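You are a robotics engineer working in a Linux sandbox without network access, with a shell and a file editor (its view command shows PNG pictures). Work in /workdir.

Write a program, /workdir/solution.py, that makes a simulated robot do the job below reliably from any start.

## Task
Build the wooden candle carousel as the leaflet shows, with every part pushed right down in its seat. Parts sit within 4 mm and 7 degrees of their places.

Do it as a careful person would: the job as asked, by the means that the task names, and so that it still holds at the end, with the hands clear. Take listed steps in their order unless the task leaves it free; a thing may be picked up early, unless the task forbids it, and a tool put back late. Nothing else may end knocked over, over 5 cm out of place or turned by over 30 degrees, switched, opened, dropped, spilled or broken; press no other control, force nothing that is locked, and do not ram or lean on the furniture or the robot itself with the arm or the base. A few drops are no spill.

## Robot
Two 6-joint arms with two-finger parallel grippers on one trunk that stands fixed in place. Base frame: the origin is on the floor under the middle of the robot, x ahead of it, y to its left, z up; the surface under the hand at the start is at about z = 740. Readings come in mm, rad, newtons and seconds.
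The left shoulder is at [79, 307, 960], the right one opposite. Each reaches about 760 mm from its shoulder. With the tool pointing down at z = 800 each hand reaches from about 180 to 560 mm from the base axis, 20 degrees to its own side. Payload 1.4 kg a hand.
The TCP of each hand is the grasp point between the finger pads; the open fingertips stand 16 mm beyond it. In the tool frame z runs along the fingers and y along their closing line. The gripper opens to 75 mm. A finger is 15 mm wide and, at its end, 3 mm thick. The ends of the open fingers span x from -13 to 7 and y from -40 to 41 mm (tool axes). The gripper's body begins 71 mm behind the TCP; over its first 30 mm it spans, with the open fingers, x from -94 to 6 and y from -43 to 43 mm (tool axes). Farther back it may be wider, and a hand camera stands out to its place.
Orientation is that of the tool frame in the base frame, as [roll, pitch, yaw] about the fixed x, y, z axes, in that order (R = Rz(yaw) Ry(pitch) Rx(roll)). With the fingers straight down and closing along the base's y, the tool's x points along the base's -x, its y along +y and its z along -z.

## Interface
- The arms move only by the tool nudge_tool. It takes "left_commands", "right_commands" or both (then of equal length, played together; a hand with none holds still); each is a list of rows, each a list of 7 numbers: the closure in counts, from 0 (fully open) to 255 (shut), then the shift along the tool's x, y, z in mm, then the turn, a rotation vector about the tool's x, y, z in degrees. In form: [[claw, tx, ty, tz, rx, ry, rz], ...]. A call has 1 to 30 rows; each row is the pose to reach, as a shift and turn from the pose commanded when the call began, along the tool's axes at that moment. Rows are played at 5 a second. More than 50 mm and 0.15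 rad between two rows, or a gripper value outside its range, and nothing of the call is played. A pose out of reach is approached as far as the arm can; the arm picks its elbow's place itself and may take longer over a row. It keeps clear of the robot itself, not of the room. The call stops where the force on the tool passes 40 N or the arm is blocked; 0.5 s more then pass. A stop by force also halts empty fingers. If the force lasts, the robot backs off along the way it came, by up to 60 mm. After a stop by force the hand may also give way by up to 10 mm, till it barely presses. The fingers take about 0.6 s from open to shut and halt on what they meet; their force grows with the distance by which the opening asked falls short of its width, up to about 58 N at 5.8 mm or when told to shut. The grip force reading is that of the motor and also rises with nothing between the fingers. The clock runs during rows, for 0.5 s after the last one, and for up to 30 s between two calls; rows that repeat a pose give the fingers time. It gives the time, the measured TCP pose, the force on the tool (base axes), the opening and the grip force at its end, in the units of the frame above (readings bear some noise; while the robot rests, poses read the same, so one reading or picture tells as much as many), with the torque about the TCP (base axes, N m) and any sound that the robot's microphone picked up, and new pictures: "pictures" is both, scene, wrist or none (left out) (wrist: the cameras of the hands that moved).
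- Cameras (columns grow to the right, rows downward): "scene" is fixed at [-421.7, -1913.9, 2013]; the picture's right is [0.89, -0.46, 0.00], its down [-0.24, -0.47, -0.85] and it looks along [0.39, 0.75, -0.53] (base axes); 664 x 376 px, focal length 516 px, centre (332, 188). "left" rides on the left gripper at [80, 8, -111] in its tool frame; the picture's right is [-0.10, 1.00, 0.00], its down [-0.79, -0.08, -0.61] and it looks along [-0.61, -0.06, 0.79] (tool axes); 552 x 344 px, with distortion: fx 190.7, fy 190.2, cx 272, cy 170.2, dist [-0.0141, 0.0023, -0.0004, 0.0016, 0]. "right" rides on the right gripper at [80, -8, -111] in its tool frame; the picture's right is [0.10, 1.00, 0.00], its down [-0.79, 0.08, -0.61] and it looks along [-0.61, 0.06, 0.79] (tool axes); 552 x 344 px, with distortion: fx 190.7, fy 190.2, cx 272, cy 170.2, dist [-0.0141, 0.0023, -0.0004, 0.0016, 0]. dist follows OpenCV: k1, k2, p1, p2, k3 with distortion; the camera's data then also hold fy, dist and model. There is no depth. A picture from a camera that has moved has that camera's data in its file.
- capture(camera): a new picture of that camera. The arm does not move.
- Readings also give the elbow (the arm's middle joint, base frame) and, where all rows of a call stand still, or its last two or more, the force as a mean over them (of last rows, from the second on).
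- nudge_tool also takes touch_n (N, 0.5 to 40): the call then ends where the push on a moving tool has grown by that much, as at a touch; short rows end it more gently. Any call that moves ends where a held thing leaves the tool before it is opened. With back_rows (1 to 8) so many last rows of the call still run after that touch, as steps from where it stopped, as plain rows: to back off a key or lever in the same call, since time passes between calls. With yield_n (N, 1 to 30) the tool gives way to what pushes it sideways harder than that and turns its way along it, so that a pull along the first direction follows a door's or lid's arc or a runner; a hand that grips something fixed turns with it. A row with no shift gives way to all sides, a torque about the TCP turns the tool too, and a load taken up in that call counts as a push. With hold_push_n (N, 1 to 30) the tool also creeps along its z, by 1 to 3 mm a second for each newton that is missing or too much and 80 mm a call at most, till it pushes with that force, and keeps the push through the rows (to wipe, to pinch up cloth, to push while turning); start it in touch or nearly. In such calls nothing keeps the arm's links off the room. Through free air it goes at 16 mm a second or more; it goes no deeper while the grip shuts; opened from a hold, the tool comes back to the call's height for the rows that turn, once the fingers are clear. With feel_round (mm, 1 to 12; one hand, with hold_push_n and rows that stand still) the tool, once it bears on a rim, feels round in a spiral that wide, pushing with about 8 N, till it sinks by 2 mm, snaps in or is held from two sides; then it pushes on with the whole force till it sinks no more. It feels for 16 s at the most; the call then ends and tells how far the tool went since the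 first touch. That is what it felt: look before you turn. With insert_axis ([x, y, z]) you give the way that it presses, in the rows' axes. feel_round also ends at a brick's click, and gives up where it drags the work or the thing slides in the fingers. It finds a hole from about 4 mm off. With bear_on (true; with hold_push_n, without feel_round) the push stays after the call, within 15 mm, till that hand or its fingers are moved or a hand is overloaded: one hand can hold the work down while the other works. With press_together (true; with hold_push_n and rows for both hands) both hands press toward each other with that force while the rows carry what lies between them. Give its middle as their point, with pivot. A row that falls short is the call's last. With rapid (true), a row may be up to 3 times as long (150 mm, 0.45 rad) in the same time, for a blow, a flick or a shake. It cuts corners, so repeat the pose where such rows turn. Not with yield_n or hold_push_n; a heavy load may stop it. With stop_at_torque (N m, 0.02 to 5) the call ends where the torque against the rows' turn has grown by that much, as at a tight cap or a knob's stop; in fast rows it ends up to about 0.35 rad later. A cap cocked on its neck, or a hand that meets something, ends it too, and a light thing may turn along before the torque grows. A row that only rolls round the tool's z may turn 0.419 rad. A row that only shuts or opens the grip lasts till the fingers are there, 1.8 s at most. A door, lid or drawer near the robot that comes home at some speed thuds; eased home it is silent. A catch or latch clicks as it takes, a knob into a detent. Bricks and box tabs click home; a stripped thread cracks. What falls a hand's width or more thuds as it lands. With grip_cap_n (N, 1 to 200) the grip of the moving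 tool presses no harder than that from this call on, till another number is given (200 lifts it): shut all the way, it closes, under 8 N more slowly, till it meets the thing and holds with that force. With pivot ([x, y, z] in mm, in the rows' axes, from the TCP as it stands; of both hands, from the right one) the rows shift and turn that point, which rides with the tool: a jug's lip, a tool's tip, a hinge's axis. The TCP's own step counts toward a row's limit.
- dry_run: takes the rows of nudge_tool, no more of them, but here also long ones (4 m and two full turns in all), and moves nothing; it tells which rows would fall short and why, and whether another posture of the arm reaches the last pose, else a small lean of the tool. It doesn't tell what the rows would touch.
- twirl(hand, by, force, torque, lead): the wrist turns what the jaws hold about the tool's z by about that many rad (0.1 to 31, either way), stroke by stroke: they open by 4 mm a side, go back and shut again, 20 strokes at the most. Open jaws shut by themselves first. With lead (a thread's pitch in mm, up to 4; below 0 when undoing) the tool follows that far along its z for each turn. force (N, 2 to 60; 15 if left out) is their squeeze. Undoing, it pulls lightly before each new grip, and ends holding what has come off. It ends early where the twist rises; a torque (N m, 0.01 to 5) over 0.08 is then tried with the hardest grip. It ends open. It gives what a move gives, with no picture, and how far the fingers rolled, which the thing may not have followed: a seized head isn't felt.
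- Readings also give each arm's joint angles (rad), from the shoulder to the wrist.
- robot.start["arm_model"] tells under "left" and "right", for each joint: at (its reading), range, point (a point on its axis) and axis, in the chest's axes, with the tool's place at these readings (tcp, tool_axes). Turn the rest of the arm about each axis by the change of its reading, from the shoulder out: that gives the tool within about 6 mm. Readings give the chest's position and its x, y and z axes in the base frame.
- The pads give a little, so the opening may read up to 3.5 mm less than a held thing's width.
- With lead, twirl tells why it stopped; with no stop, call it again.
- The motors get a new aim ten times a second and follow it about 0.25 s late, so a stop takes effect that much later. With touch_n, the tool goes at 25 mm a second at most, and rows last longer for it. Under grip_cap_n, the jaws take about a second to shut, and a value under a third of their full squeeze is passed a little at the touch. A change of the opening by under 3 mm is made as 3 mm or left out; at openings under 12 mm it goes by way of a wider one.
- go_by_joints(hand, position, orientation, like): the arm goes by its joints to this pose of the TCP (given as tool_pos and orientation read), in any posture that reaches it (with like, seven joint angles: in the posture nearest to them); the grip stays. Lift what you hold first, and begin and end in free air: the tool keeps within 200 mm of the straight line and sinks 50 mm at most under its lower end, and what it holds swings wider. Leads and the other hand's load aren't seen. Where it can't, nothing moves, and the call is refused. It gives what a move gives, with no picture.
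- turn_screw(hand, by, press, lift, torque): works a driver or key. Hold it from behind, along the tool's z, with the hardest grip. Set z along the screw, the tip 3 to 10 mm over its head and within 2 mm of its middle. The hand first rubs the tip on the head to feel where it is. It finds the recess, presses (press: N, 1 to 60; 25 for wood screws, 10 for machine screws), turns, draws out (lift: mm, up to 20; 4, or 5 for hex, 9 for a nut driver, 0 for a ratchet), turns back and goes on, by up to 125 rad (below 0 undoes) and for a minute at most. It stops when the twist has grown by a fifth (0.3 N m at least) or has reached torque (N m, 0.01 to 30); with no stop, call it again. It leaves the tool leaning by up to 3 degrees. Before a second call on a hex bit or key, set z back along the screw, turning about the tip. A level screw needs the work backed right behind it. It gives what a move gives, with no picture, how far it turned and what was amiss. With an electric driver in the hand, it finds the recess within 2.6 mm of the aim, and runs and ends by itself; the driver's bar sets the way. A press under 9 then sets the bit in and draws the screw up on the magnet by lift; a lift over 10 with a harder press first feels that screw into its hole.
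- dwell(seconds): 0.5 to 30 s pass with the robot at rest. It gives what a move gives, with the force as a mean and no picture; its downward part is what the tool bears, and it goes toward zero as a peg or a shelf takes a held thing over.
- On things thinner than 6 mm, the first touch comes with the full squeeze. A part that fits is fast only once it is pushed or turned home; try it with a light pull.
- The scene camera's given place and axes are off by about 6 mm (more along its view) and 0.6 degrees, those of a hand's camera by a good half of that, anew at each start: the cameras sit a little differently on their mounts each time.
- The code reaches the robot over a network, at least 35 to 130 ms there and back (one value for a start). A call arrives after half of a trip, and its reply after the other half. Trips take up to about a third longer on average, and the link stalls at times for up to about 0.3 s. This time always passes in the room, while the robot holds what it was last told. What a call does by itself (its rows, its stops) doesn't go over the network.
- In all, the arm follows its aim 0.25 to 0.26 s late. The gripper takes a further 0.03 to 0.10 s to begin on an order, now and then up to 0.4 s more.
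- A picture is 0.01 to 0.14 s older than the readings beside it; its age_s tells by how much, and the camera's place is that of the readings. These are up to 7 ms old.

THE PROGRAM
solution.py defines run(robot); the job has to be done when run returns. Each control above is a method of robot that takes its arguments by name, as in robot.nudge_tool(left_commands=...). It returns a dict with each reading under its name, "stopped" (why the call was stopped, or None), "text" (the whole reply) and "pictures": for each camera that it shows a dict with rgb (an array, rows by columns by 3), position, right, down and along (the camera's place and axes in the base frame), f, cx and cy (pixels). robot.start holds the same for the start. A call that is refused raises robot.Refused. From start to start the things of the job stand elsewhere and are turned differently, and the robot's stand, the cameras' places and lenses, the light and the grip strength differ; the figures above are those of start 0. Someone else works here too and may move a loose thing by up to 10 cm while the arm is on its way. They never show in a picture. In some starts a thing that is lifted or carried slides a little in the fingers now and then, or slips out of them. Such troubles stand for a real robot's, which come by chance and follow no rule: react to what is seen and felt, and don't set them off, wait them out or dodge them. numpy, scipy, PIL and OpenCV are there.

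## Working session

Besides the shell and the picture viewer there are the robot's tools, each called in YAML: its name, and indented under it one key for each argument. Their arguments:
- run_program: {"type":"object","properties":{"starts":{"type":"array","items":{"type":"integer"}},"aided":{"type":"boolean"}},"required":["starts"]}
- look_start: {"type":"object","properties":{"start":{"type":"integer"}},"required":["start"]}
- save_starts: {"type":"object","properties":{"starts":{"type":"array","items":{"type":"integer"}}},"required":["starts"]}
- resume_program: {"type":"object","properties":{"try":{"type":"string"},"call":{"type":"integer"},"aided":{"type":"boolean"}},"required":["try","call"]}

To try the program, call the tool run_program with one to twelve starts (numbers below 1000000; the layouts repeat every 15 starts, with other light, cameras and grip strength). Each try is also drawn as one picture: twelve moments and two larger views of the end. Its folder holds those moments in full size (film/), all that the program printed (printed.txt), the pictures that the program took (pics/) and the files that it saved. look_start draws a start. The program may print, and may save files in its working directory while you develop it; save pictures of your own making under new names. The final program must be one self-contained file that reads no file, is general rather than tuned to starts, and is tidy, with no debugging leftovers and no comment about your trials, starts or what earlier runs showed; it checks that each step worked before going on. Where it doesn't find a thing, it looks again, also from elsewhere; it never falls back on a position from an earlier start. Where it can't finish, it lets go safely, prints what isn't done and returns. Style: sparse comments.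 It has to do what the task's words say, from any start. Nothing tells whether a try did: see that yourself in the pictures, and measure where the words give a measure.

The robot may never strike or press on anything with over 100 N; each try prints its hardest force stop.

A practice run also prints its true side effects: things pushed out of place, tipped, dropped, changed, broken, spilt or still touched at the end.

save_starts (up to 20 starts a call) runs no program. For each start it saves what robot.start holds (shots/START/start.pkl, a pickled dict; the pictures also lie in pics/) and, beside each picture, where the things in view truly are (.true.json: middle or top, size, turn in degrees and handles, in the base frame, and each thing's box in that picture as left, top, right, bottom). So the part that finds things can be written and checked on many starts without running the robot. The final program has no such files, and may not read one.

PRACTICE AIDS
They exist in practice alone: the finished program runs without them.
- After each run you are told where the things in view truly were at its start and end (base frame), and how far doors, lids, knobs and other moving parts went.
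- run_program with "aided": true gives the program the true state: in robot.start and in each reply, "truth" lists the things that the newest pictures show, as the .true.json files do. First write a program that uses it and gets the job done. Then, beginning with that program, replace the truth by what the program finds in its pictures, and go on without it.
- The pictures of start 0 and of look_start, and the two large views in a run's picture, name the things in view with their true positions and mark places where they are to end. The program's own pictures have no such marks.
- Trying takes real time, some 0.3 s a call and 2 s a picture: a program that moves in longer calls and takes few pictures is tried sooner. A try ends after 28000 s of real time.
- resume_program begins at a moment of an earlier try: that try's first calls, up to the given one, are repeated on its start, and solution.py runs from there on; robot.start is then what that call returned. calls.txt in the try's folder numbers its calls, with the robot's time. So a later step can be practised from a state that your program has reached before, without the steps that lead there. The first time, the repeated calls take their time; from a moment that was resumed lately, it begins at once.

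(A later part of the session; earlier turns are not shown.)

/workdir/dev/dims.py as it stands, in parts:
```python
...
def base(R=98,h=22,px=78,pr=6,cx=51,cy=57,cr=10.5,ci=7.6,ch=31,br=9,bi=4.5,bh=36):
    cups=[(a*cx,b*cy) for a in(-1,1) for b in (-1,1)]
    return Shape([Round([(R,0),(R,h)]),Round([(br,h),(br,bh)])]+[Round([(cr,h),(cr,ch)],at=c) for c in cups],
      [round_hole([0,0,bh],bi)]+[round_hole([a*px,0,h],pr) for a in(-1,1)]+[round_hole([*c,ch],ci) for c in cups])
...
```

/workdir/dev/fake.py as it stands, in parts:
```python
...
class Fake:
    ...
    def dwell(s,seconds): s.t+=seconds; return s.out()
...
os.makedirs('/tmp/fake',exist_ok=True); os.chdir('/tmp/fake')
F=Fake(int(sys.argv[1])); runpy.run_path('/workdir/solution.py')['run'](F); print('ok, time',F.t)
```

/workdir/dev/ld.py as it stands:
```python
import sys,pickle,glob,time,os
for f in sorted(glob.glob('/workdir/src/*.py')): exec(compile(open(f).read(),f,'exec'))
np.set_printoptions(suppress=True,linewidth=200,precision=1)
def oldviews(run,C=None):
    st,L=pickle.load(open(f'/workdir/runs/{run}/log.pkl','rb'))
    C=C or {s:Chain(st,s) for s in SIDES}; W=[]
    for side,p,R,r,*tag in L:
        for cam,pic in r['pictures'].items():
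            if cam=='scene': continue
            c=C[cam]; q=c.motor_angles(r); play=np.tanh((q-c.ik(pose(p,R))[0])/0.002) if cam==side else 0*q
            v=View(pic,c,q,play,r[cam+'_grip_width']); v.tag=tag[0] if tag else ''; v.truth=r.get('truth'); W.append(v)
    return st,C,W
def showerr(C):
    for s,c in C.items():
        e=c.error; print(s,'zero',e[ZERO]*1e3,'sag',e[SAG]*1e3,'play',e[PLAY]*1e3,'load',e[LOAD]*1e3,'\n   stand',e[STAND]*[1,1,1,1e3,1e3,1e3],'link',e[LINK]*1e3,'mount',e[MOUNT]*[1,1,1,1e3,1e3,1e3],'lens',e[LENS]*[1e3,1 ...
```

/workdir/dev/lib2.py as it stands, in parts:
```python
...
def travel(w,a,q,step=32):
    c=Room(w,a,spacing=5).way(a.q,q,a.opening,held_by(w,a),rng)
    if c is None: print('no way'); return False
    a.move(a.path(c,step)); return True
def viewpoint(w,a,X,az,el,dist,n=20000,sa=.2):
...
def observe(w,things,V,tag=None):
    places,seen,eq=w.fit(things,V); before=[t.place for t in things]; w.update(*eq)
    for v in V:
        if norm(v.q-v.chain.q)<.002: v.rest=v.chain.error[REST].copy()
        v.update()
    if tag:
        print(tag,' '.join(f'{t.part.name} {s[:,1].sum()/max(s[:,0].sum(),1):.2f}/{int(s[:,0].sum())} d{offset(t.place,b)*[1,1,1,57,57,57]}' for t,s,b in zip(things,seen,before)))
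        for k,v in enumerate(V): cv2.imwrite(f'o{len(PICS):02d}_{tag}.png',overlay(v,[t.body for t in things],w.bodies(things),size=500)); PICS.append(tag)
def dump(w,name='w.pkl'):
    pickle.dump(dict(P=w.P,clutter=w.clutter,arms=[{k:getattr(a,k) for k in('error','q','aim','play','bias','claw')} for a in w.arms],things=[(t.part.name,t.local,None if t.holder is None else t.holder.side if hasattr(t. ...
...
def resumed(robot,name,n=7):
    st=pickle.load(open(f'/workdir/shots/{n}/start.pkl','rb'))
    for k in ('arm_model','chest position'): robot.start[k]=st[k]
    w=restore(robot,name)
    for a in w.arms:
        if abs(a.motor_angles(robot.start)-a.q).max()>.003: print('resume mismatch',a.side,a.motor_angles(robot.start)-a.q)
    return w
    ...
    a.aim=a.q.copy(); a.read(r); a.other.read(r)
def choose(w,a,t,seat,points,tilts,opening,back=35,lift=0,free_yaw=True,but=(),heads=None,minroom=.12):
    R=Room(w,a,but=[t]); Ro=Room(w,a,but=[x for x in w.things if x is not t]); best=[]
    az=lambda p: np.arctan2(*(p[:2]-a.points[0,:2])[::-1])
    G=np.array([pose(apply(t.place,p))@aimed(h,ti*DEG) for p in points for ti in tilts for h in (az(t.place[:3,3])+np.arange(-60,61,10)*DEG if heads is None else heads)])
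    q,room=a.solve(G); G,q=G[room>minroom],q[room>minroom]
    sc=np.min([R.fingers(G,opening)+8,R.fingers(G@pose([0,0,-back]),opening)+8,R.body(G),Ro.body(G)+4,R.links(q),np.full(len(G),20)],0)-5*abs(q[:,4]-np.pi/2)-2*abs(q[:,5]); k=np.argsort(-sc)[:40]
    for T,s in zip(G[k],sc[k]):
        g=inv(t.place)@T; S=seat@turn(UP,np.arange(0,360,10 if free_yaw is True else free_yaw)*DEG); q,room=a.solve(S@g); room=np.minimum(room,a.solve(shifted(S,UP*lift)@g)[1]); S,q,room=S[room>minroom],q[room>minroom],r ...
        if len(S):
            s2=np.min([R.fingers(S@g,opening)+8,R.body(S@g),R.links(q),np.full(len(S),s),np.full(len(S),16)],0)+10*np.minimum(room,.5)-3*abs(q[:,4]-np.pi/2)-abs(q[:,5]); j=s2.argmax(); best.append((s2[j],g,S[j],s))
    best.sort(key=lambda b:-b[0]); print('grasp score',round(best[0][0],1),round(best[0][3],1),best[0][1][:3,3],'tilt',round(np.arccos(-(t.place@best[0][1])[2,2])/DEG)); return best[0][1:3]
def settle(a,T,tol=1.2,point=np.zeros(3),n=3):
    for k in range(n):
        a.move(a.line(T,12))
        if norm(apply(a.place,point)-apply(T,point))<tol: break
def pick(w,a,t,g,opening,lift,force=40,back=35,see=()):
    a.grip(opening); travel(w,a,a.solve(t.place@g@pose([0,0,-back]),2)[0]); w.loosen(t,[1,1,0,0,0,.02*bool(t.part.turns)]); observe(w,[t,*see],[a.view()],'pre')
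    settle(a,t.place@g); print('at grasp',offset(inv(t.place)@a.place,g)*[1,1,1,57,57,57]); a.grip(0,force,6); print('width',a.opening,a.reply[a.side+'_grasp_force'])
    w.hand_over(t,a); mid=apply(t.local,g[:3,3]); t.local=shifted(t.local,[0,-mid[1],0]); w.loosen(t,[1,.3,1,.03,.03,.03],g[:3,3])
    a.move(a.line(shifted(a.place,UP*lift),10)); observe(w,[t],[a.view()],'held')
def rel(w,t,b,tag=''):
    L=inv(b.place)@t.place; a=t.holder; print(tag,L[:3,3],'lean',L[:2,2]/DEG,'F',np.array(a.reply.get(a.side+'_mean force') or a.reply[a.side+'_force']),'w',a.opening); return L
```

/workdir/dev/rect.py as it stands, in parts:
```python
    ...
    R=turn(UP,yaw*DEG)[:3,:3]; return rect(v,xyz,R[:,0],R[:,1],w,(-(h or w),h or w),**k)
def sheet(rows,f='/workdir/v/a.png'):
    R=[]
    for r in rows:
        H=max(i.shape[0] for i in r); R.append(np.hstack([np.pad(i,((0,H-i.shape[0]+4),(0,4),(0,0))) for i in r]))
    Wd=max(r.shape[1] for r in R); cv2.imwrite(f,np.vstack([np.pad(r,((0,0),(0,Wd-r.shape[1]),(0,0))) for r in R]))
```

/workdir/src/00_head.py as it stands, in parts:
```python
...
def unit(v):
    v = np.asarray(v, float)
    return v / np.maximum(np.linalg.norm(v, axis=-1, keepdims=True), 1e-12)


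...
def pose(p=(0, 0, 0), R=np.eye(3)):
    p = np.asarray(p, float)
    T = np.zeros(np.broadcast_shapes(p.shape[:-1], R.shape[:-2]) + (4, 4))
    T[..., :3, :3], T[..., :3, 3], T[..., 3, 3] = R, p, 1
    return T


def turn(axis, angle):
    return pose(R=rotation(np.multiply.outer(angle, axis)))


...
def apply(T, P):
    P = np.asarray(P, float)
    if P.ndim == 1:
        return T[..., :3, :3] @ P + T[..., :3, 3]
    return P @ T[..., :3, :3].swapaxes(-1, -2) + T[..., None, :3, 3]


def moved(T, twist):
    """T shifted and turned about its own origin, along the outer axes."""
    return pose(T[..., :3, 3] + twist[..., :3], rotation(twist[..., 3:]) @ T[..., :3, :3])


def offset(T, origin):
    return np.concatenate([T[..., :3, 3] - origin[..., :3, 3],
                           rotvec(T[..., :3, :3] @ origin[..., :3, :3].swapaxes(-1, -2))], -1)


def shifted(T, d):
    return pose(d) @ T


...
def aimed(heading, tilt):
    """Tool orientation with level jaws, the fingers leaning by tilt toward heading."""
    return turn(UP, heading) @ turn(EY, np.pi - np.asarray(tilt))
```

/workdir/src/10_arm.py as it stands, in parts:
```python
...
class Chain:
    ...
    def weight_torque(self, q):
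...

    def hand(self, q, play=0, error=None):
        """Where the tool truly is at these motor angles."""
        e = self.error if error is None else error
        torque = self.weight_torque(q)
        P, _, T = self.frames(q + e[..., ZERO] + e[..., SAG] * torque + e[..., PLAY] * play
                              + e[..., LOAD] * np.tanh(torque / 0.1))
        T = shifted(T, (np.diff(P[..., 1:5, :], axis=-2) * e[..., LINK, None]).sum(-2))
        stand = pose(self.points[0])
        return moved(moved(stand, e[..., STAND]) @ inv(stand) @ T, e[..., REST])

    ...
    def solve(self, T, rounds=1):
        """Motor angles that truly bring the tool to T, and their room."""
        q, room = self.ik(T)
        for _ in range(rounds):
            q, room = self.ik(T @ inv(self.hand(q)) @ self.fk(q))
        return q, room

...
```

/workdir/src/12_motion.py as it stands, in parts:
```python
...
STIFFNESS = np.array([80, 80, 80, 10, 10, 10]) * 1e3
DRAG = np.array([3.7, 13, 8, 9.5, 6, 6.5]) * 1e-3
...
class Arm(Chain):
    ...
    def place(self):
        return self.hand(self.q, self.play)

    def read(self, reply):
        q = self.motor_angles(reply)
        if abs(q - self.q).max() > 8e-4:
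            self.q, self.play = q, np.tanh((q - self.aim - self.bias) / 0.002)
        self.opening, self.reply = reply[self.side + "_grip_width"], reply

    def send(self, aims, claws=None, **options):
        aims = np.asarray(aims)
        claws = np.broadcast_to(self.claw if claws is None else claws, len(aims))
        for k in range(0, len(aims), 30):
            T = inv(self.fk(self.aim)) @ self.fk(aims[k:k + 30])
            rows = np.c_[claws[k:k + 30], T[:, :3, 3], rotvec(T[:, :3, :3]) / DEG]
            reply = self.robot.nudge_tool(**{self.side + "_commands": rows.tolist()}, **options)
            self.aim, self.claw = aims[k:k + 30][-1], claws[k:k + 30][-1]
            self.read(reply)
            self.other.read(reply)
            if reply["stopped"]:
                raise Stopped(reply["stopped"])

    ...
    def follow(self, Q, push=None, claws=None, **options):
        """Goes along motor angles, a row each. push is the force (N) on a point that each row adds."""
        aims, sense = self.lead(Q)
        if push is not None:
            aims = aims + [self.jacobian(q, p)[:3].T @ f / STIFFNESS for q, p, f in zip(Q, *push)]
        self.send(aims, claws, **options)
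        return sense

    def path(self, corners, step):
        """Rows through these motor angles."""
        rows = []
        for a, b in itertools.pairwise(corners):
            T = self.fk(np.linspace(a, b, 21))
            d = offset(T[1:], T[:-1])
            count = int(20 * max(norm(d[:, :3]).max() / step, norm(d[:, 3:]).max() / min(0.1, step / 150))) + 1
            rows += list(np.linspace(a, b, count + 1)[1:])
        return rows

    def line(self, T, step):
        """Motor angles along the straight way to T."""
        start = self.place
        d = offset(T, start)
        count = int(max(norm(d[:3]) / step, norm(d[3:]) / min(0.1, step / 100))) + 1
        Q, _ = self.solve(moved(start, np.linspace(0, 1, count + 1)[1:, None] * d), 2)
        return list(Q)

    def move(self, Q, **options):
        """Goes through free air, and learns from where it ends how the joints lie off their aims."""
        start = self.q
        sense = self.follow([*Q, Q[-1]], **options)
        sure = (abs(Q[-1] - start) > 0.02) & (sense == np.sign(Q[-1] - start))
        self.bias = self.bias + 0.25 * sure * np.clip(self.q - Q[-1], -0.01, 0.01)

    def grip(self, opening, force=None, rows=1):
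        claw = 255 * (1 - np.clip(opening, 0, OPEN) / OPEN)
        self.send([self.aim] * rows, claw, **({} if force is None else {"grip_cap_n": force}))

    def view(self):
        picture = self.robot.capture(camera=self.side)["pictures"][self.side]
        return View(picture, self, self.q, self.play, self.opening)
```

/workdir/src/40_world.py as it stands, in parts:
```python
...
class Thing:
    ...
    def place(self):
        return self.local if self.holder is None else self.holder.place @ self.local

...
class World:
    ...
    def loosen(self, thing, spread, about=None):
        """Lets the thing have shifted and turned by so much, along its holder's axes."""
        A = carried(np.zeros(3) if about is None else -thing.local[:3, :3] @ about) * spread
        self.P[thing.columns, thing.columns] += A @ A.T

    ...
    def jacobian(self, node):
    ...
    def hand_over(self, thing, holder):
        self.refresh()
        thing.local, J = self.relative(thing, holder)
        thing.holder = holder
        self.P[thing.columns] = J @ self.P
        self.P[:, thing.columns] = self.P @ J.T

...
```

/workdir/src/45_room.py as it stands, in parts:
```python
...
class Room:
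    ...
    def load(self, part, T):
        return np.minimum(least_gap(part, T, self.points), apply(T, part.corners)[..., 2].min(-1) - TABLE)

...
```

run_program:
  starts: [7]
  aided: true

```text
start 7: the program ran to its end; ended at 31 s after 16 calls; force stops 0; side effects: wj mill spindle is still touched; picture: runs/012_start7/film.png
truly, at the start (base frame, mm): carousel base middle [430.0, -208.0, 758.0], turned -89.0 degrees; spindle middle [458.0, 68.0, 839.0], turned -90.0 degrees; white turntable middle [654.0, 151.0, 753.0], turned 98.0 degrees; green tree middle [354.0, 194.0, 771.0], turned 179.0 degrees; green tree middle [578.0, -67.0, 771.0], turned -8.0 degrees; green tree middle [327.0, 109.0, 771.0], turned -100.0 degrees; turned pillar middle [460.0, 120.0, 825.0], turned -90.0 degrees; turned pillar middle [460.0, 16.0, 825.0], turned -90.0 degrees; crossbar middle [635.0, -221.0, 747.0], turned -100.0 degrees; red hub middle [539.0, 188.0, 759.0], turned 141.0 degrees; vane middle [335.0, -369.0, 747.0], turned 8.0 degrees; vane middle [504.0, -386.0, 747.0], turned -141.0 degrees; vane middle [321.0, -527.0, 747.0], turned 138.0 degrees; vane middle [599.0, -469.0, 747.0], turned 59.0 degrees; vane middle [507.0, -656.0, 751.0], turned -16.0 degrees; vane middle [497.0, -554.0, 751.0], turned -81.0 degrees
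truly, at the end (base frame, mm): carousel base middle [430.0, -208.0, 758.0], turned -89.0 degrees; spindle middle [429.0, -206.0, 886.0], turned -79.0 degrees; white turntable middle [654.0, 151.0, 753.0], turned 98.0 degrees; green tree middle [354.0, 194.0, 771.0], turned 179.0 degrees; green tree middle [578.0, -67.0, 771.0], turned -8.0 degrees; turned pillar middle [460.0, 120.0, 825.0], turned -90.0 degrees; turned pillar middle [460.0, 16.0, 825.0], turned -90.0 degrees; crossbar middle [635.0, -221.0, 747.0], turned -100.0 degrees; red hub middle [539.0, 188.0, 759.0], turned 141.0 degrees; vane middle [335.0, -369.0, 747.0], turned 8.0 degrees; vane middle [504.0, -386.0, 747.0], turned -141.0 degrees; vane middle [321.0, -527.0, 747.0], turned 138.0 degrees; vane middle [599.0, -469.0, 747.0], turned 59.0 degrees; vane middle [507.0, -656.0, 751.0], turned -16.0 degrees; vane middle [497.0, -554.0, 751.0], turned -81.0 degrees; red candle middle [460.0, 172.0, 778.0], turned -90.0 degrees
left [0. 0. 0. 0. 0. 0.]
right [0. 0. 0. 0. 0. 0.]
grasp score 20.9 16.1 [  0.   0. 150.] tilt 45
pre spindle 0.72/162 d[ 0.5 -0.5 -0.   0.  -0.   0. ]
at grasp [-0.9 -1.3  1.1  0.1 -0.1  0. ]
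width 6.4 41.7
held spindle 0.73/128 d[ 0.4 -0.5  0.2 -0.2 -0.3  0. ]
hover spindle 0.77/124 d[-0.2  0.1  0.3  0.1 -0.   0. ] base 0.69/134 d[ 1.7  0.4 -0.  -0.   0.   0.2]
side spindle 0.44/234 d[ 0.2  0.1 -0.5  0.1 -0.1  0. ] base 0.40/286 d[-0.7 -0.   0.1 -0.   0.   0. ]
hover [-1.1 -1.6 51. ] lean [ 0.1 -0.1] F [ 2.4  0.6 -0.8] w 6.4
[0.2 0.2 0.2 0.1 0.1 1.7] [ 0.4  2.9 -1.   2.  -1.   1.5] [ 0.9 -2.5  2.6  0.1  0.7 -1.1]
t 31.2
```

```bash
cd /workdir; cat > dev/sh.py <<'EOF'
import sys,cv2,numpy as np,glob
# sh.py height cols files: sheet of pictures of any size -> v/a.png
H,cols=int(sys.argv[1]),int(sys.argv[2]); ims=[]
for f in sys.argv[3:]:
    im=cv2.imread(f)
    if '/pics/' in f and 'scene' not in f: im=im[::-1,::-1]
    s=H/im.shape[0] if im.shape[1]<1.8*im.shape[0] else 1.8*H/im.shape[1]; im=cv2.resize(im,None,fx=s,fy=s,interpolation=cv2.INTER_CUBIC if s>1 else cv2.INTER_AREA); im=np.pad(im,((0,H+3-im.shape[0]),(0,3),(0,0)))
    cv2.putText(im,f.split('/')[-1][:-4],(3,14),0,.5,(0,0,255),1); ims.append(im)
R=[np.hstack(ims[i:i+cols]) for i in range(0,len(ims),cols)]; W=max(r.shape[1] for r in R)
cv2.imwrite('/workdir/v/a.png',np.vstack([np.pad(r,((0,0),(0,W-r.shape[1]),(0,0))) for r in R]))
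EOF
python3 dev/sh.py 420 4 runs/012_start7/o*.png runs/012_start7/pics/01*.png; cat runs/012_start7/calls.txt | tail -4
```

```text
13 23.9 s nudge_tool
14 23.9 s capture
15 31.2 s nudge_tool
16 31.2 s capture
```

View /workdir/v/a.png

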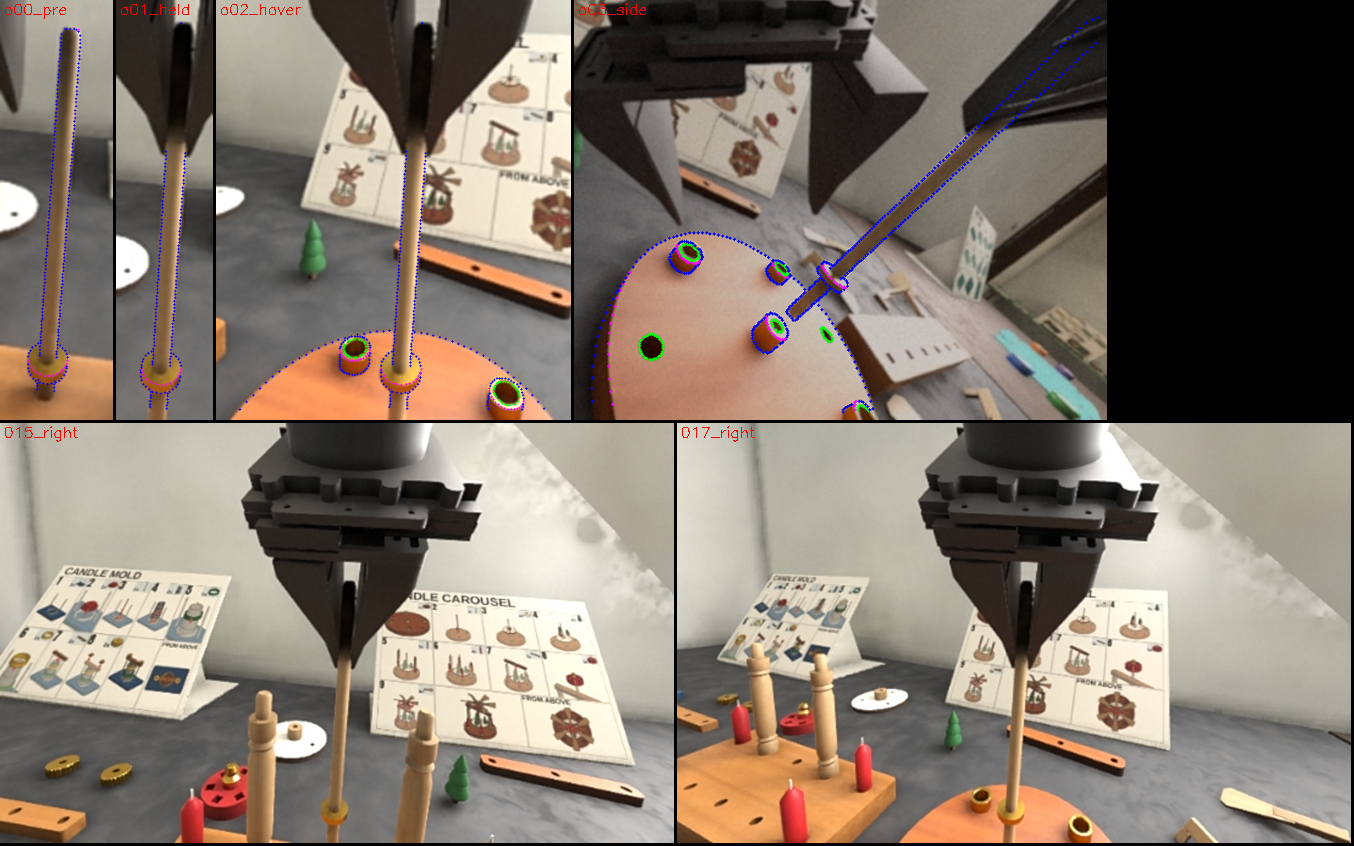

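```bash
cd /workdir; export OMP_NUM_THREADS=1 OPENBLAS_NUM_THREADS=1; cat >> dev/lib2.py <<'EOF'
def press(a,t,places,forces,tip=np.zeros(3),hold=1):
    places=list(places)+[places[-1]]*hold; forces=np.array(list(forces)+[forces[-1]]*hold,float)
    Q=a.solve(np.array(places)@inv(t.local),2)[0]
    a.follow(Q,push=([apply(T,tip) for T in places],forces))
def ramp_to(A,B,n): return list(moved(A,np.linspace(0,1,n+1)[1:,None]*offset(B,A)))
def tilted_in(w,a,t,b,rim,u,theta,d,r,depth,err=(0,0,0),Fz=3,Fu=.7,Fend=6,log=True,tip=np.zeros(3),look=()):
    """rim: world pose of the thing with its tip at the hole's rim"""
    rim=shifted(rim,err); lean=lambda p,th: moved(rim@pose(tip),np.r_[p,np.cross(UP,u)*th])@pose(-tip); say=(lambda s:rel(w,t,b,'   '+s)) if log else (lambda s:0)
    H=lean(-d*u+UP*6,theta); settle(a,H@inv(t.local),.8,apply(t.local,tip)); say('hover')
    if look: observe(w,[t,b],[x.view() for x in look],'tilt'); say('seen')
    C=lean(-d*u,theta); press(a,t,ramp_to(H,C,3)+[C]*2,[UP*0]*3+[-UP*Fz/2,-UP*Fz],tip); say('touch')
    D=lean(u*0.5-UP,theta); press(a,t,ramp_to(C,D,4),[-UP*Fz+u*Fu*k/4 for k in range(1,5)],tip); say('slid')
    E=lean(-UP*3,0); press(a,t,ramp_to(D,E,6),[-UP*Fz+u*Fu*(1-k/6) for k in range(1,7)],tip); say('upright')
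    G=lean(-UP*depth,0); n=int(depth/4)+1; press(a,t,ramp_to(E,G,n)+[G]*2,[-UP*Fz]*n+[-UP*Fend]*2,tip); return rel(w,t,b,'  down')
EOF
cat > solution.py <<'EOF'
exec(open('/workdir/dev/lib2.py').read())
def run(robot):
    w=resumed(robot,'/workdir/runs/012_start7/w.pkl'); L,R=w.arms; base=w.all(BASE)[0]; t=w.all(SPINDLE)[0]
    yaw=offset(t.place,base.place)[5]; rim=base.place@pose([0,0,35.5])@turn(UP,yaw); y=unit(R.place[:3,1]*[1,1,0]); x=np.cross(y,UP)
    def out():
        press(R,t,ramp_to(t.place,shifted(rim,UP*10),8),[UP*0]*8); w.loosen(t,[.3,.1,.3,.003,.02,0],inv(t.local)[:3,3]); observe(w,[t,base],[L.view()],'out')
    settle(R,shifted(rim,UP*4)@inv(t.local),.5,t.local[:3,3],4); rel(w,t,base,'straight hover')
    for F in (0,2,4,6):
        press(R,t,[shifted(rim,-UP*2)]*2,[-UP*F]*2); rel(w,t,base,f'  F{F}')
    observe(w,[t,base],[L.view()],'touch'); rel(w,t,base,'  seen'); out()
    for u,err in ((y,0*y),(x,0*y),(y,1.5*x)):
        print('u',u,'err',err); tilted_in(w,R,t,base,rim,u,.17,2,3.9,30,err); observe(w,[t,base],[L.view()],'in'); rel(w,t,base,'  seen'); out()
EOF
cat > dev/fake2.py <<'EOF'
# kinematic dry run of a resumed dev script: fake2.py w.pkl
import sys; name=sys.argv[1]; sys.argv[1]='7'; src=open('/workdir/dev/fake.py').read()
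exec(src.replace("F=Fake(int(sys.argv[1]));","""F=Fake(7); D=pickle.load(open(name,'rb'))
for k,d in zip(SIDES,D['arms']): F.T[k]=F.C[k].fk(d['aim'])
F.start=F.out()
"""+"pass;"))
EOF
python3 dev/fake2.py /workdir/runs/012_start7/w.pkl | tail -12
```

```text
  seen [ 12.5 -46.3 -24.4] lean [-2.   7.3] F [0 0 0] w 0.0
out spindle 0.10/233 d[-1.5 -0.4 -0.1 -0.2  0.7  0.1] base 0.01/291 d[-0. -0. -0.  0. -0.  0.]
u [-0.2  1.   0. ] err [ 1.5  0.4 -0. ]
   hover [ 3.6  2.3 40. ] lean [-9.9 -2.1] F [0 0 0] w 0.0
   touch [  5.6 -19.6  18.5] lean [-9.6  1.7] F [0 0 0] w 0.0
   slid [ -7.1 -13.4  23.1] lean [-8.6  0.7] F [0 0 0] w 0.0
   upright [  4.3 -15.8  25.2] lean [-0.1  2.3] F [0 0 0] w 0.0
  down [ 14.  -44.7 -23.9] lean [-2.4  7.2] F [0 0 0] w 0.0
in spindle 0.04/162 d[ 0.1  0.  -0.  -0.   0.  -0. ] base 0.01/290 d[-0.  0.  0. -0.  0.  0.]
  seen [ 14.  -44.7 -23.9] lean [-2.4  7.2] F [0 0 0] w 0.0
out spindle 0.12/227 d[-1.6 -0.4 -0.1 -0.2  0.7  0.2] base 0.01/291 d[ 0. -0. -0.  0. -0.  0.]
ok, time 61.19999999999999
```

resume_program:
  try: "012_start7"
  call: 15

```text
start 7: the program crashed; ended at 54 s after 20 calls; force stops 0; side effects: wj mill spindle is still touched; picture: runs/013_start7/film.png
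truly, at the start (base frame, mm): carousel base middle [430.0, -208.0, 758.0], turned -89.0 degrees; spindle middle [458.0, 68.0, 839.0], turned -90.0 degrees; white turntable middle [654.0, 151.0, 753.0], turned 98.0 degrees; green tree middle [354.0, 194.0, 771.0], turned 179.0 degrees; green tree middle [578.0, -67.0, 771.0], turned -8.0 degrees; green tree middle [327.0, 109.0, 771.0], turned -100.0 degrees; turned pillar middle [460.0, 120.0, 825.0], turned -90.0 degrees; turned pillar middle [460.0, 16.0, 825.0], turned -90.0 degrees; crossbar middle [635.0, -221.0, 747.0], turned -100.0 degrees; red hub middle [539.0, 188.0, 759.0], turned 141.0 degrees; vane middle [335.0, -369.0, 747.0], turned 8.0 degrees; vane middle [504.0, -386.0, 747.0], turned -141.0 degrees; vane middle [321.0, -527.0, 747.0], turned 138.0 degrees; vane middle [599.0, -469.0, 747.0], turned 59.0 degrees; vane middle [507.0, -656.0, 751.0], turned -16.0 degrees; vane middle [497.0, -554.0, 751.0], turned -81.0 degrees
truly, at the end (base frame, mm): carousel base middle [430.0, -208.0, 758.0], turned -89.0 degrees; spindle middle [430.0, -208.0, 839.0], turned -79.0 degrees; white turntable middle [654.0, 151.0, 753.0], turned 98.0 degrees; green tree middle [354.0, 194.0, 771.0], turned 179.0 degrees; green tree middle [578.0, -67.0, 771.0], turned -8.0 degrees; turned pillar middle [460.0, 120.0, 825.0], turned -90.0 degrees; turned pillar middle [460.0, 16.0, 825.0], turned -90.0 degrees; crossbar middle [635.0, -221.0, 747.0], turned -100.0 degrees; red hub middle [539.0, 188.0, 759.0], turned 141.0 degrees; vane middle [335.0, -369.0, 747.0], turned 8.0 degrees; vane middle [504.0, -386.0, 747.0], turned -141.0 degrees; vane middle [321.0, -527.0, 747.0], turned 138.0 degrees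; vane middle [599.0, -469.0, 747.0], turned 59.0 degrees; vane middle [507.0, -656.0, 751.0], turned -16.0 degrees; vane middle [497.0, -554.0, 751.0], turned -81.0 degrees; red candle middle [460.0, 172.0, 778.0], turned -90.0 degrees
 [ 1.7  0.  39.1] lean [-0.3 -0. ] F [ 0.8 -0.8 -0.6] w 6.4
  F0 [ 0.4  0.3 33.5] lean [-0.  -0.2] F [0.2 0.1 2.5] w 6.4
  F2 [ 1.9 -1.5 30.5] lean [-0.3  0.3] F [-0.7 -0.3  0.5] w 6.4
  F4 [ 3.1 -1.2 30.6] lean [-0.3  0.3] F [ 2.8  0.8 -0.3] w 6.4
  F6 [ 2.4 -3.  29.9] lean [-0.4  0.6] F [2.5 0.3 1.1] w 6.4
touch spindle 0.38/215 d[ 1.4  0.5  0.1  0.1 -0.4  0.1] base 0.42/275 d[-0.4 -0.2  0.  -0.   0.   0. ]
  seen [ 1.7 -1.1 30. ] lean [-0.3  0.2] F [2.5 0.3 1.1] w 6.4
out spindle 0.46/239 d[ 1.  -0.1  0.4  0.  -0.5 -0. ] base 0.46/286 d[-0.   0.1  0.   0.   0.   0. ]
u [-0.2  1.   0. ] err [-0.  0.  0.]
   hover [ 3.7  0.5 40.4] lean [-9.6 -1.9] F [ 0.7 -0.6 -0.2] w 6.4
   touch [ 2.4  0.1 33.6] lean [-9.5 -1.8] F [1.3 0.1 2.2] w 6.4
   slid [ 1.  -0.7 31.5] lean [-9.6 -1.6] F [ 0.3 -1.   1.3] w 6.4
   upright [ 1.4 -1.4 27.1] lean [-0.8  0.4] F [3.4 1.4 0.4] w 6.4
  down [ 2.7 -1.6  4.6] lean [-0.5  0.4] F [-1.1  0.5  8.4] w 6.4
in spindle 0.45/188 d[ 1.1  0.7 -0.3  0.1 -0.2 -0.2] base 0.48/262 d[-0.1 -0.2  0.  -0.   0.   0. ]
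  seen [ 1.9 -0.4  4.3] lean [-0.4  0.1] F [-1.1  0.5  8.4] w 6.4
Traceback (most recent call last):
  File "solution.py", line 12, in run
    print('u',u,'err',err); tilted_in(w,R,t,base,rim,u,.17,2,3.9,30,err); observe(w,[t,base],[L.view()],'in'); rel(w,t,base,'  seen'); out()
                                                                                                                                       ~~~^^
  File "solution.py", line 6, in out
    press(R,t,ramp_to(t.place,shifted(rim,UP*10),8),[UP*0]*8); w.loosen(t,[.3,.1,.3,.003,.02,0],inv(t.local)[:3,3]); observe(w,[t,base],[L.view()],'out')
    ~~~~~^^^^^^^^^^^^^^^^^^^^^^^^^^^^^^^^^^^^^^^^^^^^^^^^^^^^
  File "<string>", line 81, in press
  File "/workdir/src/12_motion.py", line 59, in follow
    self.send(aims, claws, **options)
    ~~~~~~~~~^^^^^^^^^^^^^^^^^^^^^^^^
  File "/workdir/src/12_motion.py", line 38, in send
    reply = self.robot.nudge_tool(**{self.side + "_commands": rows.tolist()}, **options)
Refused: row 1 steps farther than a row can; nothing moved
```

```bash
cd /workdir; export OMP_NUM_THREADS=1 OPENBLAS_NUM_THREADS=1; python3 - <<'EOF'
s=open('/workdir/src/12_motion.py').read()
s=s.replace('''        aims = np.asarray(aims)
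        claws = np.broadcast_to(self.claw if claws is None else claws, len(aims))
''','''        claws = np.broadcast_to(self.claw if claws is None else claws, len(aims))
        steps = [self.path(pair, 44) for pair in itertools.pairwise([self.aim, *aims])]
        aims, claws = np.concatenate(steps), np.repeat(claws, [len(s) for s in steps])
''').replace("min(0.1, step / 150))) + 1\n            rows","min(0.13, step / 300))) + 1\n            rows")
open('/workdir/src/12_motion.py','w').write(s)
EOF
cat > solution.py <<'EOF'
exec(open('/workdir/dev/lib2.py').read())
def run(robot):
    w=resumed(robot,'/workdir/runs/012_start7/w.pkl'); L,R=w.arms; base=w.all(BASE)[0]; t=w.all(SPINDLE)[0]; out=[]
    yaw=offset(t.place,base.place)[5]; rim=base.place@pose([0,0,35.5])@turn(UP,yaw); y=unit(R.place[:3,1]*[1,1,0]); x=np.cross(y,UP)
    def log(tag):
        r=robot.dwell(seconds=.5); R.read(r); J=R.jacobian(R.q); f=np.r_[r['right_force'],np.array(r['right_torque'])*1e3]; out.append((tag,R.q,R.aim,f,J)); L_=inv(base.place)@t.place
        print(tag,L_[:3,3],'F',f[:3],'lag',((R.aim-R.q)*1e3).round().astype(int),'tau',(-J.T@f/10).round().astype(int))
    settle(R,shifted(rim,UP*4)@inv(t.local),.5,t.local[:3,3],4); log('hover')
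    for z in (0,-3,-6,-9,-12,-16,-20,-24,-28,-31):
        press(R,t,[shifted(rim,UP*z)]*2,[-UP*2]*2); log(f'z{z}')
    for F in (5,10,15,20,10,0):
        press(R,t,[shifted(rim,-UP*31)]*3,[-UP*F]*3); log(f'F{F}')
    for F in (2,4):
        press(R,t,[shifted(rim,-UP*31)]*3,[UP*F]*3); log(f'pull{F}')
    press(R,t,[shifted(rim,-UP*31)]*3,[-UP*5]*3); log('F5'); press(R,t,[shifted(rim,-UP*31)]*3,[-UP*0]*3); log('F0')
    pickle.dump(out,open('out.pkl','wb'))
    R.grip(35,None,3); w.hand_over(t,base); w.loosen(t,[.5,.5,1,.02,.02,0]); R.move(R.line(R.place@pose([0,0,-40]),15)); observe(w,[t,base],[L.view(),R.view()],'seated'); print((inv(base.place)@t.place)[:3,2:]*[57,1]); dump(w)
EOF
python3 dev/fake2.py /workdir/runs/012_start7/w.pkl | tail -2
```

```text
 [57.  16.6]]
ok, time 45.89999999999999
```

resume_program:
  try: "012_start7"
  call: 15

```text
start 7: the program ran to its end; ended at 87 s after 49 calls; force stops 0; side effects: none; picture: runs/014_start7/film.png
truly, at the start (base frame, mm): carousel base middle [430.0, -208.0, 758.0], turned -89.0 degrees; spindle middle [458.0, 68.0, 839.0], turned -90.0 degrees; white turntable middle [654.0, 151.0, 753.0], turned 98.0 degrees; green tree middle [354.0, 194.0, 771.0], turned 179.0 degrees; green tree middle [578.0, -67.0, 771.0], turned -8.0 degrees; green tree middle [327.0, 109.0, 771.0], turned -100.0 degrees; turned pillar middle [460.0, 120.0, 825.0], turned -90.0 degrees; turned pillar middle [460.0, 16.0, 825.0], turned -90.0 degrees; crossbar middle [635.0, -221.0, 747.0], turned -100.0 degrees; red hub middle [539.0, 188.0, 759.0], turned 141.0 degrees; vane middle [335.0, -369.0, 747.0], turned 8.0 degrees; vane middle [504.0, -386.0, 747.0], turned -141.0 degrees; vane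 middle [321.0, -527.0, 747.0], turned 138.0 degrees; vane middle [599.0, -469.0, 747.0], turned 59.0 degrees; vane middle [507.0, -656.0, 751.0], turned -16.0 degrees; vane middle [497.0, -554.0, 751.0], turned -81.0 degrees
truly, at the end (base frame, mm): carousel base middle [430.0, -208.0, 758.0], turned -89.0 degrees; spindle middle [430.0, -208.0, 839.0], turned -79.0 degrees; white turntable middle [654.0, 151.0, 753.0], turned 98.0 degrees; green tree middle [354.0, 194.0, 771.0], turned 179.0 degrees; green tree middle [578.0, -67.0, 771.0], turned -8.0 degrees; turned pillar middle [460.0, 120.0, 825.0], turned -90.0 degrees; turned pillar middle [460.0, 16.0, 825.0], turned -90.0 degrees; crossbar middle [635.0, -221.0, 747.0], turned -100.0 degrees; red hub middle [539.0, 188.0, 759.0], turned 141.0 degrees; vane middle [335.0, -369.0, 747.0], turned 8.0 degrees; vane middle [504.0, -386.0, 747.0], turned -141.0 degrees; vane middle [321.0, -527.0, 747.0], turned 138.0 degrees; vane middle [599.0, -469.0, 747.0], turned 59.0 degrees; vane middle [507.0, -656.0, 751.0], turned -16.0 degrees; vane middle [497.0, -554.0, 751.0], turned -81.0 degrees; red candle middle [460.0, 172.0, 778.0], turned -90.0 degrees
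hover [ 1.7  0.  39.1] F [-0.1 -0.7  0.4] lag [ 1 -2  0 -2  1  5] tau [22 13  6 -2 -8  4]
z0 [ 1.5 -2.7 35.6] F [-0.4 -0.2  4.5] lag [-2 20 23 -3 -5 -3] tau [  3 144 125  24   0   1]
z-3 [ 1.5  0.  35.6] F [-1.3  0.3  5.1] lag [ 2 25 26 -1 -4 -1] tau [-20 155 116   8   7  -3]
z-6 [ 0.3  5.  34.8] F [1.2 0.2 4.6] lag [ 0 27 24 14 -5  5] tau [  4 173 198  79  -1   0]
z-9 [ 0.4  4.1 25.4] F [0.7 0.4 2. ] lag [ 0 14 14 32 -5  5] tau [-12  86 102  48   7   0]
z-12 [ 1.3  3.9 23.9] F [3.7 0.3 0.9] lag [ 1  5 16 45 -4  6] tau [ 21  68 163 102 -13   7]
z-16 [ 0.3  3.2 18.9] F [1.2 0.6 2.1] lag [-1 18 12 30  0  5] tau [-16  97 126  64  10   0]
z-20 [ 0.9  2.1 13.8] F [-0.3  0.8  0.9] lag [ 0 17 10 40 -5  5] tau [-33  48  42  24  12  -1]
z-24 [ 0.5  2.  10.2] F [-0.3 -0.3  0.4] lag [-1 13 11 29 -5 -1] tau [11 27 17 12 -5  0]
z-28 [0.4 2.  7.9] F [ 1.2 -0.2  1.3] lag [ 0  7 16 20 -4  4] tau [ 18  64  90  48 -10   4]
z-31 [1.2 1.9 4.6] F [ 0.2 -0.2  3.1] lag [ 0 17 19 16  0 -1] tau [  3 106 101  31   0   6]
F5 [2.7 1.5 4.2] F [2.2 0.7 2.5] lag [ 2  6 23 72 -1  5] tau [ -3 119 172  88   4  -7]
F10 [ 3.5 -0.3  3.5] F [2.2 1.3 6.9] lag [  4  29  45 131   2   3] tau [-27 283 326 145  14  -6]
F15 [ 5.4 -3.1  2.4] F [ 2.3  0.7 13.6] lag [  3  54  64 168   6   0] tau [ -3 518 540 213   1  -2]
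F20 [ 6.2 -5.1  0.3] F [-0.3 -1.  17.4] lag [  4  85  80 227   7  -3] tau [ 35 641 573 200 -10   2]
F10 [3.8 0.1 3.8] F [ 0.5 -0.2  7.4] lag [  1  31  43 114   0   1] tau [ 12 282 272 104  -2   0]
F0 [1.2 1.6 4.3] F [-1.   0.  -1.2] lag [ 0 -3 -7  3 -7  5] tau [ -9 -46 -68 -30   1   2]
pull2 [0.1 1.8 4.4] F [ 1.5  0.7 -0.8] lag [  0 -12  -9 -10  -8   1] tau [-14 -15  29  27   7  -2]
pull4 [0.1 2.6 6.1] F [-1.1  0.  -2.9] lag [  0 -21 -19 -42  -5   1] tau [  -9 -123 -143  -65    1   -1]
F5 [ 2.5 -0.6  4.1] F [2.4 0.5 6.9] lag [ 1 21 32 65  2 -2] tau [  3 265 309 127  -2   0]
F0 [0.8 0.2 4.4] F [1.8 0.4 2.2] lag [  0  -2   1 -11  -6   5] tau [  0  81 123  51   3  -2]
seated spindle 0.66/342 d[-0.1 -0.  -0.2  0.2 -0.   0. ] base 0.56/438 d[ 0.  -0.2  0.  -0.   0.  -0. ]
[[ 0.1  0.6]
 [-0.1  0.1]
 [57.   4.2]]
```

```bash
cd /workdir; export OMP_NUM_THREADS=1 OPENBLAS_NUM_THREADS=1; python3 - <<'EOF'
s=open('/workdir/src/10_arm.py').read()
s=s.replace("def hand(self, q, play=0, error=None):","def hand(self, q, play=0, error=None, load=0):").replace("torque = self.weight_torque(q)\n","torque = self.weight_torque(q) + load\n")
open('/workdir/src/10_arm.py','w').write(s)
s=open('/workdir/src/12_motion.py').read()
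s=s.replace("return self.hand(self.q, self.play)","return self.hand(self.q, self.play, load=self.load)")
s=s.replace("""            self.q, self.play = q, np.tanh((q - self.aim - self.bias) / 0.002)
""","""            lag = q - self.aim - self.bias
            self.q, self.play = q, np.tanh(lag / 0.002)
            self.load = (lag - np.clip(lag, -1.5 * DRAG, 1.5 * DRAG)) * STIFFNESS / 1000
""")
open('/workdir/src/12_motion.py','w').write(s)
s=open('/workdir/dev/lib2.py').read()
s=s.replace("def choose(w,a,t,seat,points,tilts,opening,","def choose(w,a,t,seat,points,tilts,opening,pad=(0,0,0),")
s=s.replace("@aimed(h,ti*DEG) for p in points","@aimed(h,ti*DEG)@pose(-np.array(pad,float)) for p in points")
s=s.replace("tip=np.zeros(3),look=()):","tip=np.zeros(3),look=(),sg=1):").replace("np.cross(UP,u)*th]","sg*np.cross(UP,u)*th]")
s=s.replace("""    a.move(a.line(shifted(a.place,UP*lift),10)); observe(w,[t],[a.view()],'held')""","""    a.move(a.line(shifted(a.place,UP*lift),10)); observe(w,[t],[a.view()],'held'); print('in hand',offset(inv(t.local),g)*[1,1,1,57,57,57])""")
s=s.replace("""'F',np.array(a.reply.get(a.side+'_mean force') or a.reply[a.side+'_force']),'w',a.opening)""","""*(('F',force(a),'w',a.opening) if isinstance(a,Arm) else ()))""")
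s+='''def force(a): return np.linalg.solve(a.jacobian(a.q).T,(a.q-a.aim-a.bias)*STIFFNESS)[:3]
def release(w,a,t,holder,opening,back=40,spread=(.5,.5,1,.02,.02,.02),look=None):
    a.send([a.q-a.bias]*2); a.grip(opening,None,2); w.hand_over(t,holder); w.loosen(t,spread); a.move(a.line(a.place@pose([0,0,-back]),12)); observe(w,[t,holder],[x.view() for x in look or [a]],'seated'); L=rel(w,t,holder,'SEATED'); print('yaw',np.arctan2(L[1,0],L[0,0])/DEG)
def across(a): return unit(a.place[:3,1]*[1,1,0])
def note(w,name): dump(w,name); print('##',name,max(a.reply['time'] for a in w.arms))
'''
open('/workdir/dev/lib2.py','w').write(s)
EOF
cat > solution.py <<'EOF'
exec(open('/workdir/dev/lib2.py').read())
def run(robot):
    w=resumed(robot,'/workdir/runs/014_start7/w.pkl'); L,R=w.arms; base=w.all(BASE)[0]; sp=w.all(SPINDLE)[0]; t=w.all(TURNTABLE)[0]
    travel(w,R,viewpoint(w,R,apply(base.place,[0,0,185]),50,5,170))
    g,S=choose(w,L,t,base.place@pose([0,0,43.2]),[(0,0,20)],(54,57),45,(1,0,8),lift=165)
    pick(w,L,t,g,45,40)
    travel(w,L,L.solve(shifted(S,UP*165)@inv(t.local),2)[0]); w.loosen(base,[1,1,0,0,0,.01]); w.loosen(sp,[0,0,0,.005,.005,0]); observe(w,[t,sp],[L.view(),R.view()],'hover')
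    rel(w,t,sp,'hover'); note(w,'w1.pkl')
    rim=sp.place@pose([0,0,189])@turn(UP,offset(t.place,sp.place)[5]); y=across(L); x=np.cross(y,UP)
    for err in (0*x,2*x,2*y):
        settle(L,shifted(rim,UP*4+err)@inv(t.local),.6,t.local[:3,3],4); rel(w,t,sp,'straight hover')
        press(L,t,[shifted(rim,-UP*z+err) for z in (-2,0,2,4,6,8)],[-UP*1]*6); rel(w,t,sp,'   down'); press(L,t,ramp_to(t.place,shifted(rim,UP*8),5),[UP*0]*5)
    for u,err in ((y,1.5*x),(x,1.5*y)):
        print('u',u,'err',err); tilted_in(w,L,t,sp,rim,u,.14,2,3.9,15,err,Fz=2,Fu=.4,Fend=2,sg=-1); observe(w,[t,sp],[R.view()],'in'); rel(w,t,sp,'  seen')
        if u is y: press(L,t,ramp_to(t.place,shifted(rim,UP*8),8),[UP*0]*8)
    note(w,'w2.pkl')
    if (inv(sp.place)@t.place)[2,3]<180:
        E=shifted(rim,-UP*150); press(L,t,ramp_to(t.place,E,20)+[E]*2,[UP*0]*20+[-UP*3]*2); rel(w,t,sp,'bottom'); release(w,L,t,sp,45); note(w,'w3.pkl')
EOF
python3 dev/fake2.py /workdir/runs/014_start7/w.pkl | (head -3; tail -2)
```

```text
resume mismatch left [ 0.  0. -0. -0. -0.  0.]
resume mismatch right [ 0. -0.  0.  0.  0. -0.]
grasp score 5.0 1.7 [-4.8 -3.9 25.2] tilt 57
```

```bash
cd /workdir; export OMP_NUM_THREADS=1 OPENBLAS_NUM_THREADS=1; python3 dev/fake2.py /workdir/runs/014_start7/w.pkl | tail -2; head -2 runs/014_start7/calls.txt; tail -3 runs/014_start7/calls.txt
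```

```text
## w3.pkl 84.6
ok, time 85.6
1 0.8 s go_by_joints
2 1.6 s go_by_joints
62 86.6 s nudge_tool
63 86.6 s capture
64 86.7 s capture
```

resume_program:
  try: "014_start7"
  call: 62

```text
start 7: the program ran to its end; ended at 170 s after 53 calls; force stops 0; side effects: none; picture: runs/015_start7/film.png
truly, at the start (base frame, mm): carousel base middle [430.0, -208.0, 758.0], turned -89.0 degrees; spindle middle [458.0, 68.0, 839.0], turned -90.0 degrees; white turntable middle [654.0, 151.0, 753.0], turned 98.0 degrees; green tree middle [354.0, 194.0, 771.0], turned 179.0 degrees; green tree middle [578.0, -67.0, 771.0], turned -8.0 degrees; green tree middle [327.0, 109.0, 771.0], turned -100.0 degrees; turned pillar middle [460.0, 120.0, 825.0], turned -90.0 degrees; turned pillar middle [460.0, 16.0, 825.0], turned -90.0 degrees; crossbar middle [635.0, -221.0, 747.0], turned -100.0 degrees; red hub middle [539.0, 188.0, 759.0], turned 141.0 degrees; vane middle [335.0, -369.0, 747.0], turned 8.0 degrees; vane middle [504.0, -386.0, 747.0], turned -141.0 degrees; vane middle [321.0, -527.0, 747.0], turned 138.0 degrees; vane middle [599.0, -469.0, 747.0], turned 59.0 degrees; vane middle [507.0, -656.0, 751.0], turned -16.0 degrees; vane middle [497.0, -554.0, 751.0], turned -81.0 degrees
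truly, at the end (base frame, mm): carousel base middle [430.0, -207.0, 758.0], turned -89.0 degrees; spindle middle [431.0, -207.0, 839.0], turned -79.0 degrees; white turntable middle [430.0, -207.0, 797.0], turned -1.0 degrees; green tree middle [354.0, 194.0, 771.0], turned 179.0 degrees; green tree middle [578.0, -67.0, 771.0], turned -8.0 degrees; green tree middle [327.0, 109.0, 771.0], turned -100.0 degrees; turned pillar middle [460.0, 120.0, 825.0], turned -90.0 degrees; turned pillar middle [460.0, 16.0, 825.0], turned -90.0 degrees; crossbar middle [635.0, -221.0, 747.0], turned -100.0 degrees; red hub middle [539.0, 188.0, 759.0], turned 141.0 degrees; vane middle [335.0, -369.0, 747.0], turned 8.0 degrees; vane middle [504.0, -386.0, 747.0], turned -141.0 degrees; vane middle [321.0, -527.0, 747.0], turned 138.0 degrees; vane middle [599.0, -469.0, 747.0], turned 59.0 degrees; vane middle [507.0, -656.0, 751.0], turned -16.0 degrees; vane middle [497.0, -554.0, 751.0], turned -81.0 degrees
grasp score 5.0 1.7 [-4.8 -3.9 25.2] tilt 57
pre turntable 0.50/173 d[-0.3 -1.3  0.   0.   0.  -0.3]
at grasp [-2.   0.5 -1.8  0.3  0.2  0.1]
width 23.2 35.2
held turntable 0.36/127 d[ 1.1  1.3  0.7  0.5 -0.2  1.1]
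in hand [-2.5 -1.7 -2.3 -0.1  0.6 -1. ]
hover turntable 0.28/237 d[ 0.3 -0.4 -0.3  0.3 -0.1 -0. ] spindle 0.75/176 d[-0.1  0.2  0.1 -0.2  0.2  0. ]
hover [ -3.3   1.8 200.7] lean [0.9 0.1] F [-9.  12.2 -4. ] w 23.2
## w1.pkl 113.9
straight hover [ -1.3   1.8 191.9] lean [ 0.2 -0. ] F [-0.3  0.7 -0.4] w 23.2
   down [  2.9   3.2 190.2] lean [-1.2 -0.7] F [ 2.1 -1.8  5.6] w 23.2
straight hover [ -0.3   2.9 194. ] lean [0.2 0.1] F [-1.9  3.4 -1. ] w 23.2
   down [  5.1   3.5 189.9] lean [-1.3 -0.7] F [ 1.2 -0.5  4.9] w 23.2
straight hover [ -1.    1.2 189.2] lean [0.4 0.2] F [ 3.9 -5.7 -0.3] w 22.8
   down [ -4.7  -0.7 173.7] lean [1.7 0.8] F [ 5.7 -6.8  6.3] w 22.8
u [0.9 0.5 0. ] err [ 0.8 -1.3  0. ]
   hover [ -0.4  -0.3 188.2] lean [ 3.3 -7.1] F [ 4.9 -6.4 -0.4] w 22.8
   touch [ -0.2   0.3 183.7] lean [ 3.  -7.3] F [-0.   1.3  3.2] w 22.8
   slid [ -3.6  -0.7 181.2] lean [ 3.9 -7. ] F [-1.3  0.2 -0.5] w 22.8
   upright [ -4.4  -4.6 173.4] lean [2.4 0.7] F [-6.3  6.3 -0. ] w 22.8
  down [ -3.5  -3.5 165.1] lean [1.4 1. ] F [-3.5  4.1  2.7] w 22.8
in turntable 0.41/153 d[ 0.2 -0.2  0.2  0.2 -0.3  0.6] spindle 0.21/42 d[ 0.1  0.2 -0.   0.1 -0.  -0. ]
  seen [ -3.2  -3.3 165.3] lean [1.4 0.8] F [-3.5  4.1  2.7] w 22.8
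u [ 0.5 -0.9  0. ] err [1.3 0.8 0. ]
   hover [ -1.2  -1.  190.7] lean [-7.4 -2.2] F [ 4.1 -6.  -1.4] w 22.8
   touch [ -6.6  -3.8 175.1] lean [-5.7 -1.4] F [-0.7  0.8  2.9] w 22.8
   slid [ -7.   -3.8 170.1] lean [-5.1 -1.1] F [-8.1 10.1 -1.1] w 22.8
   upright [ -5.7  -2.3 170.3] lean [1.8 1.6] F [-7.2  9.9 -2.6] w 22.8
  down [ -4.7  -1.1 166.4] lean [1.2 1.1] F [-0.1  0.7  4. ] w 22.8
in turntable 0.40/155 d[ 0.  -0.1 -0.   0.1 -0.1  0.3] spindle 0.18/43 d[-0.   0.2 -0.   0.  -0.  -0.1]
  seen [ -4.6  -1.  166.3] lean [1.2 0.9] F [-0.1  0.7  4. ] w 22.8
## w2.pkl 160.5
bottom [ 0.9 -3.3 40.3] lean [-0.5  1.1] F [-1.3  1.9  6.1] w 22.0
seated turntable 0.41/148 d[ 1.2  1.4 -0.   0.2 -0.9  2.8] spindle 0.73/71 d[-0.3 -0.2 -0.  -0.   0.  -0. ]
SEATED [-0.8 -0.5 41.4] lean [-0.7  0.2]
yaw -16.244410045382935
## w3.pkl 169.6
```

```bash
cd /workdir; python3 dev/sh.py 330 4 runs/015_start7/o*.png
```

```text
(no output)
```

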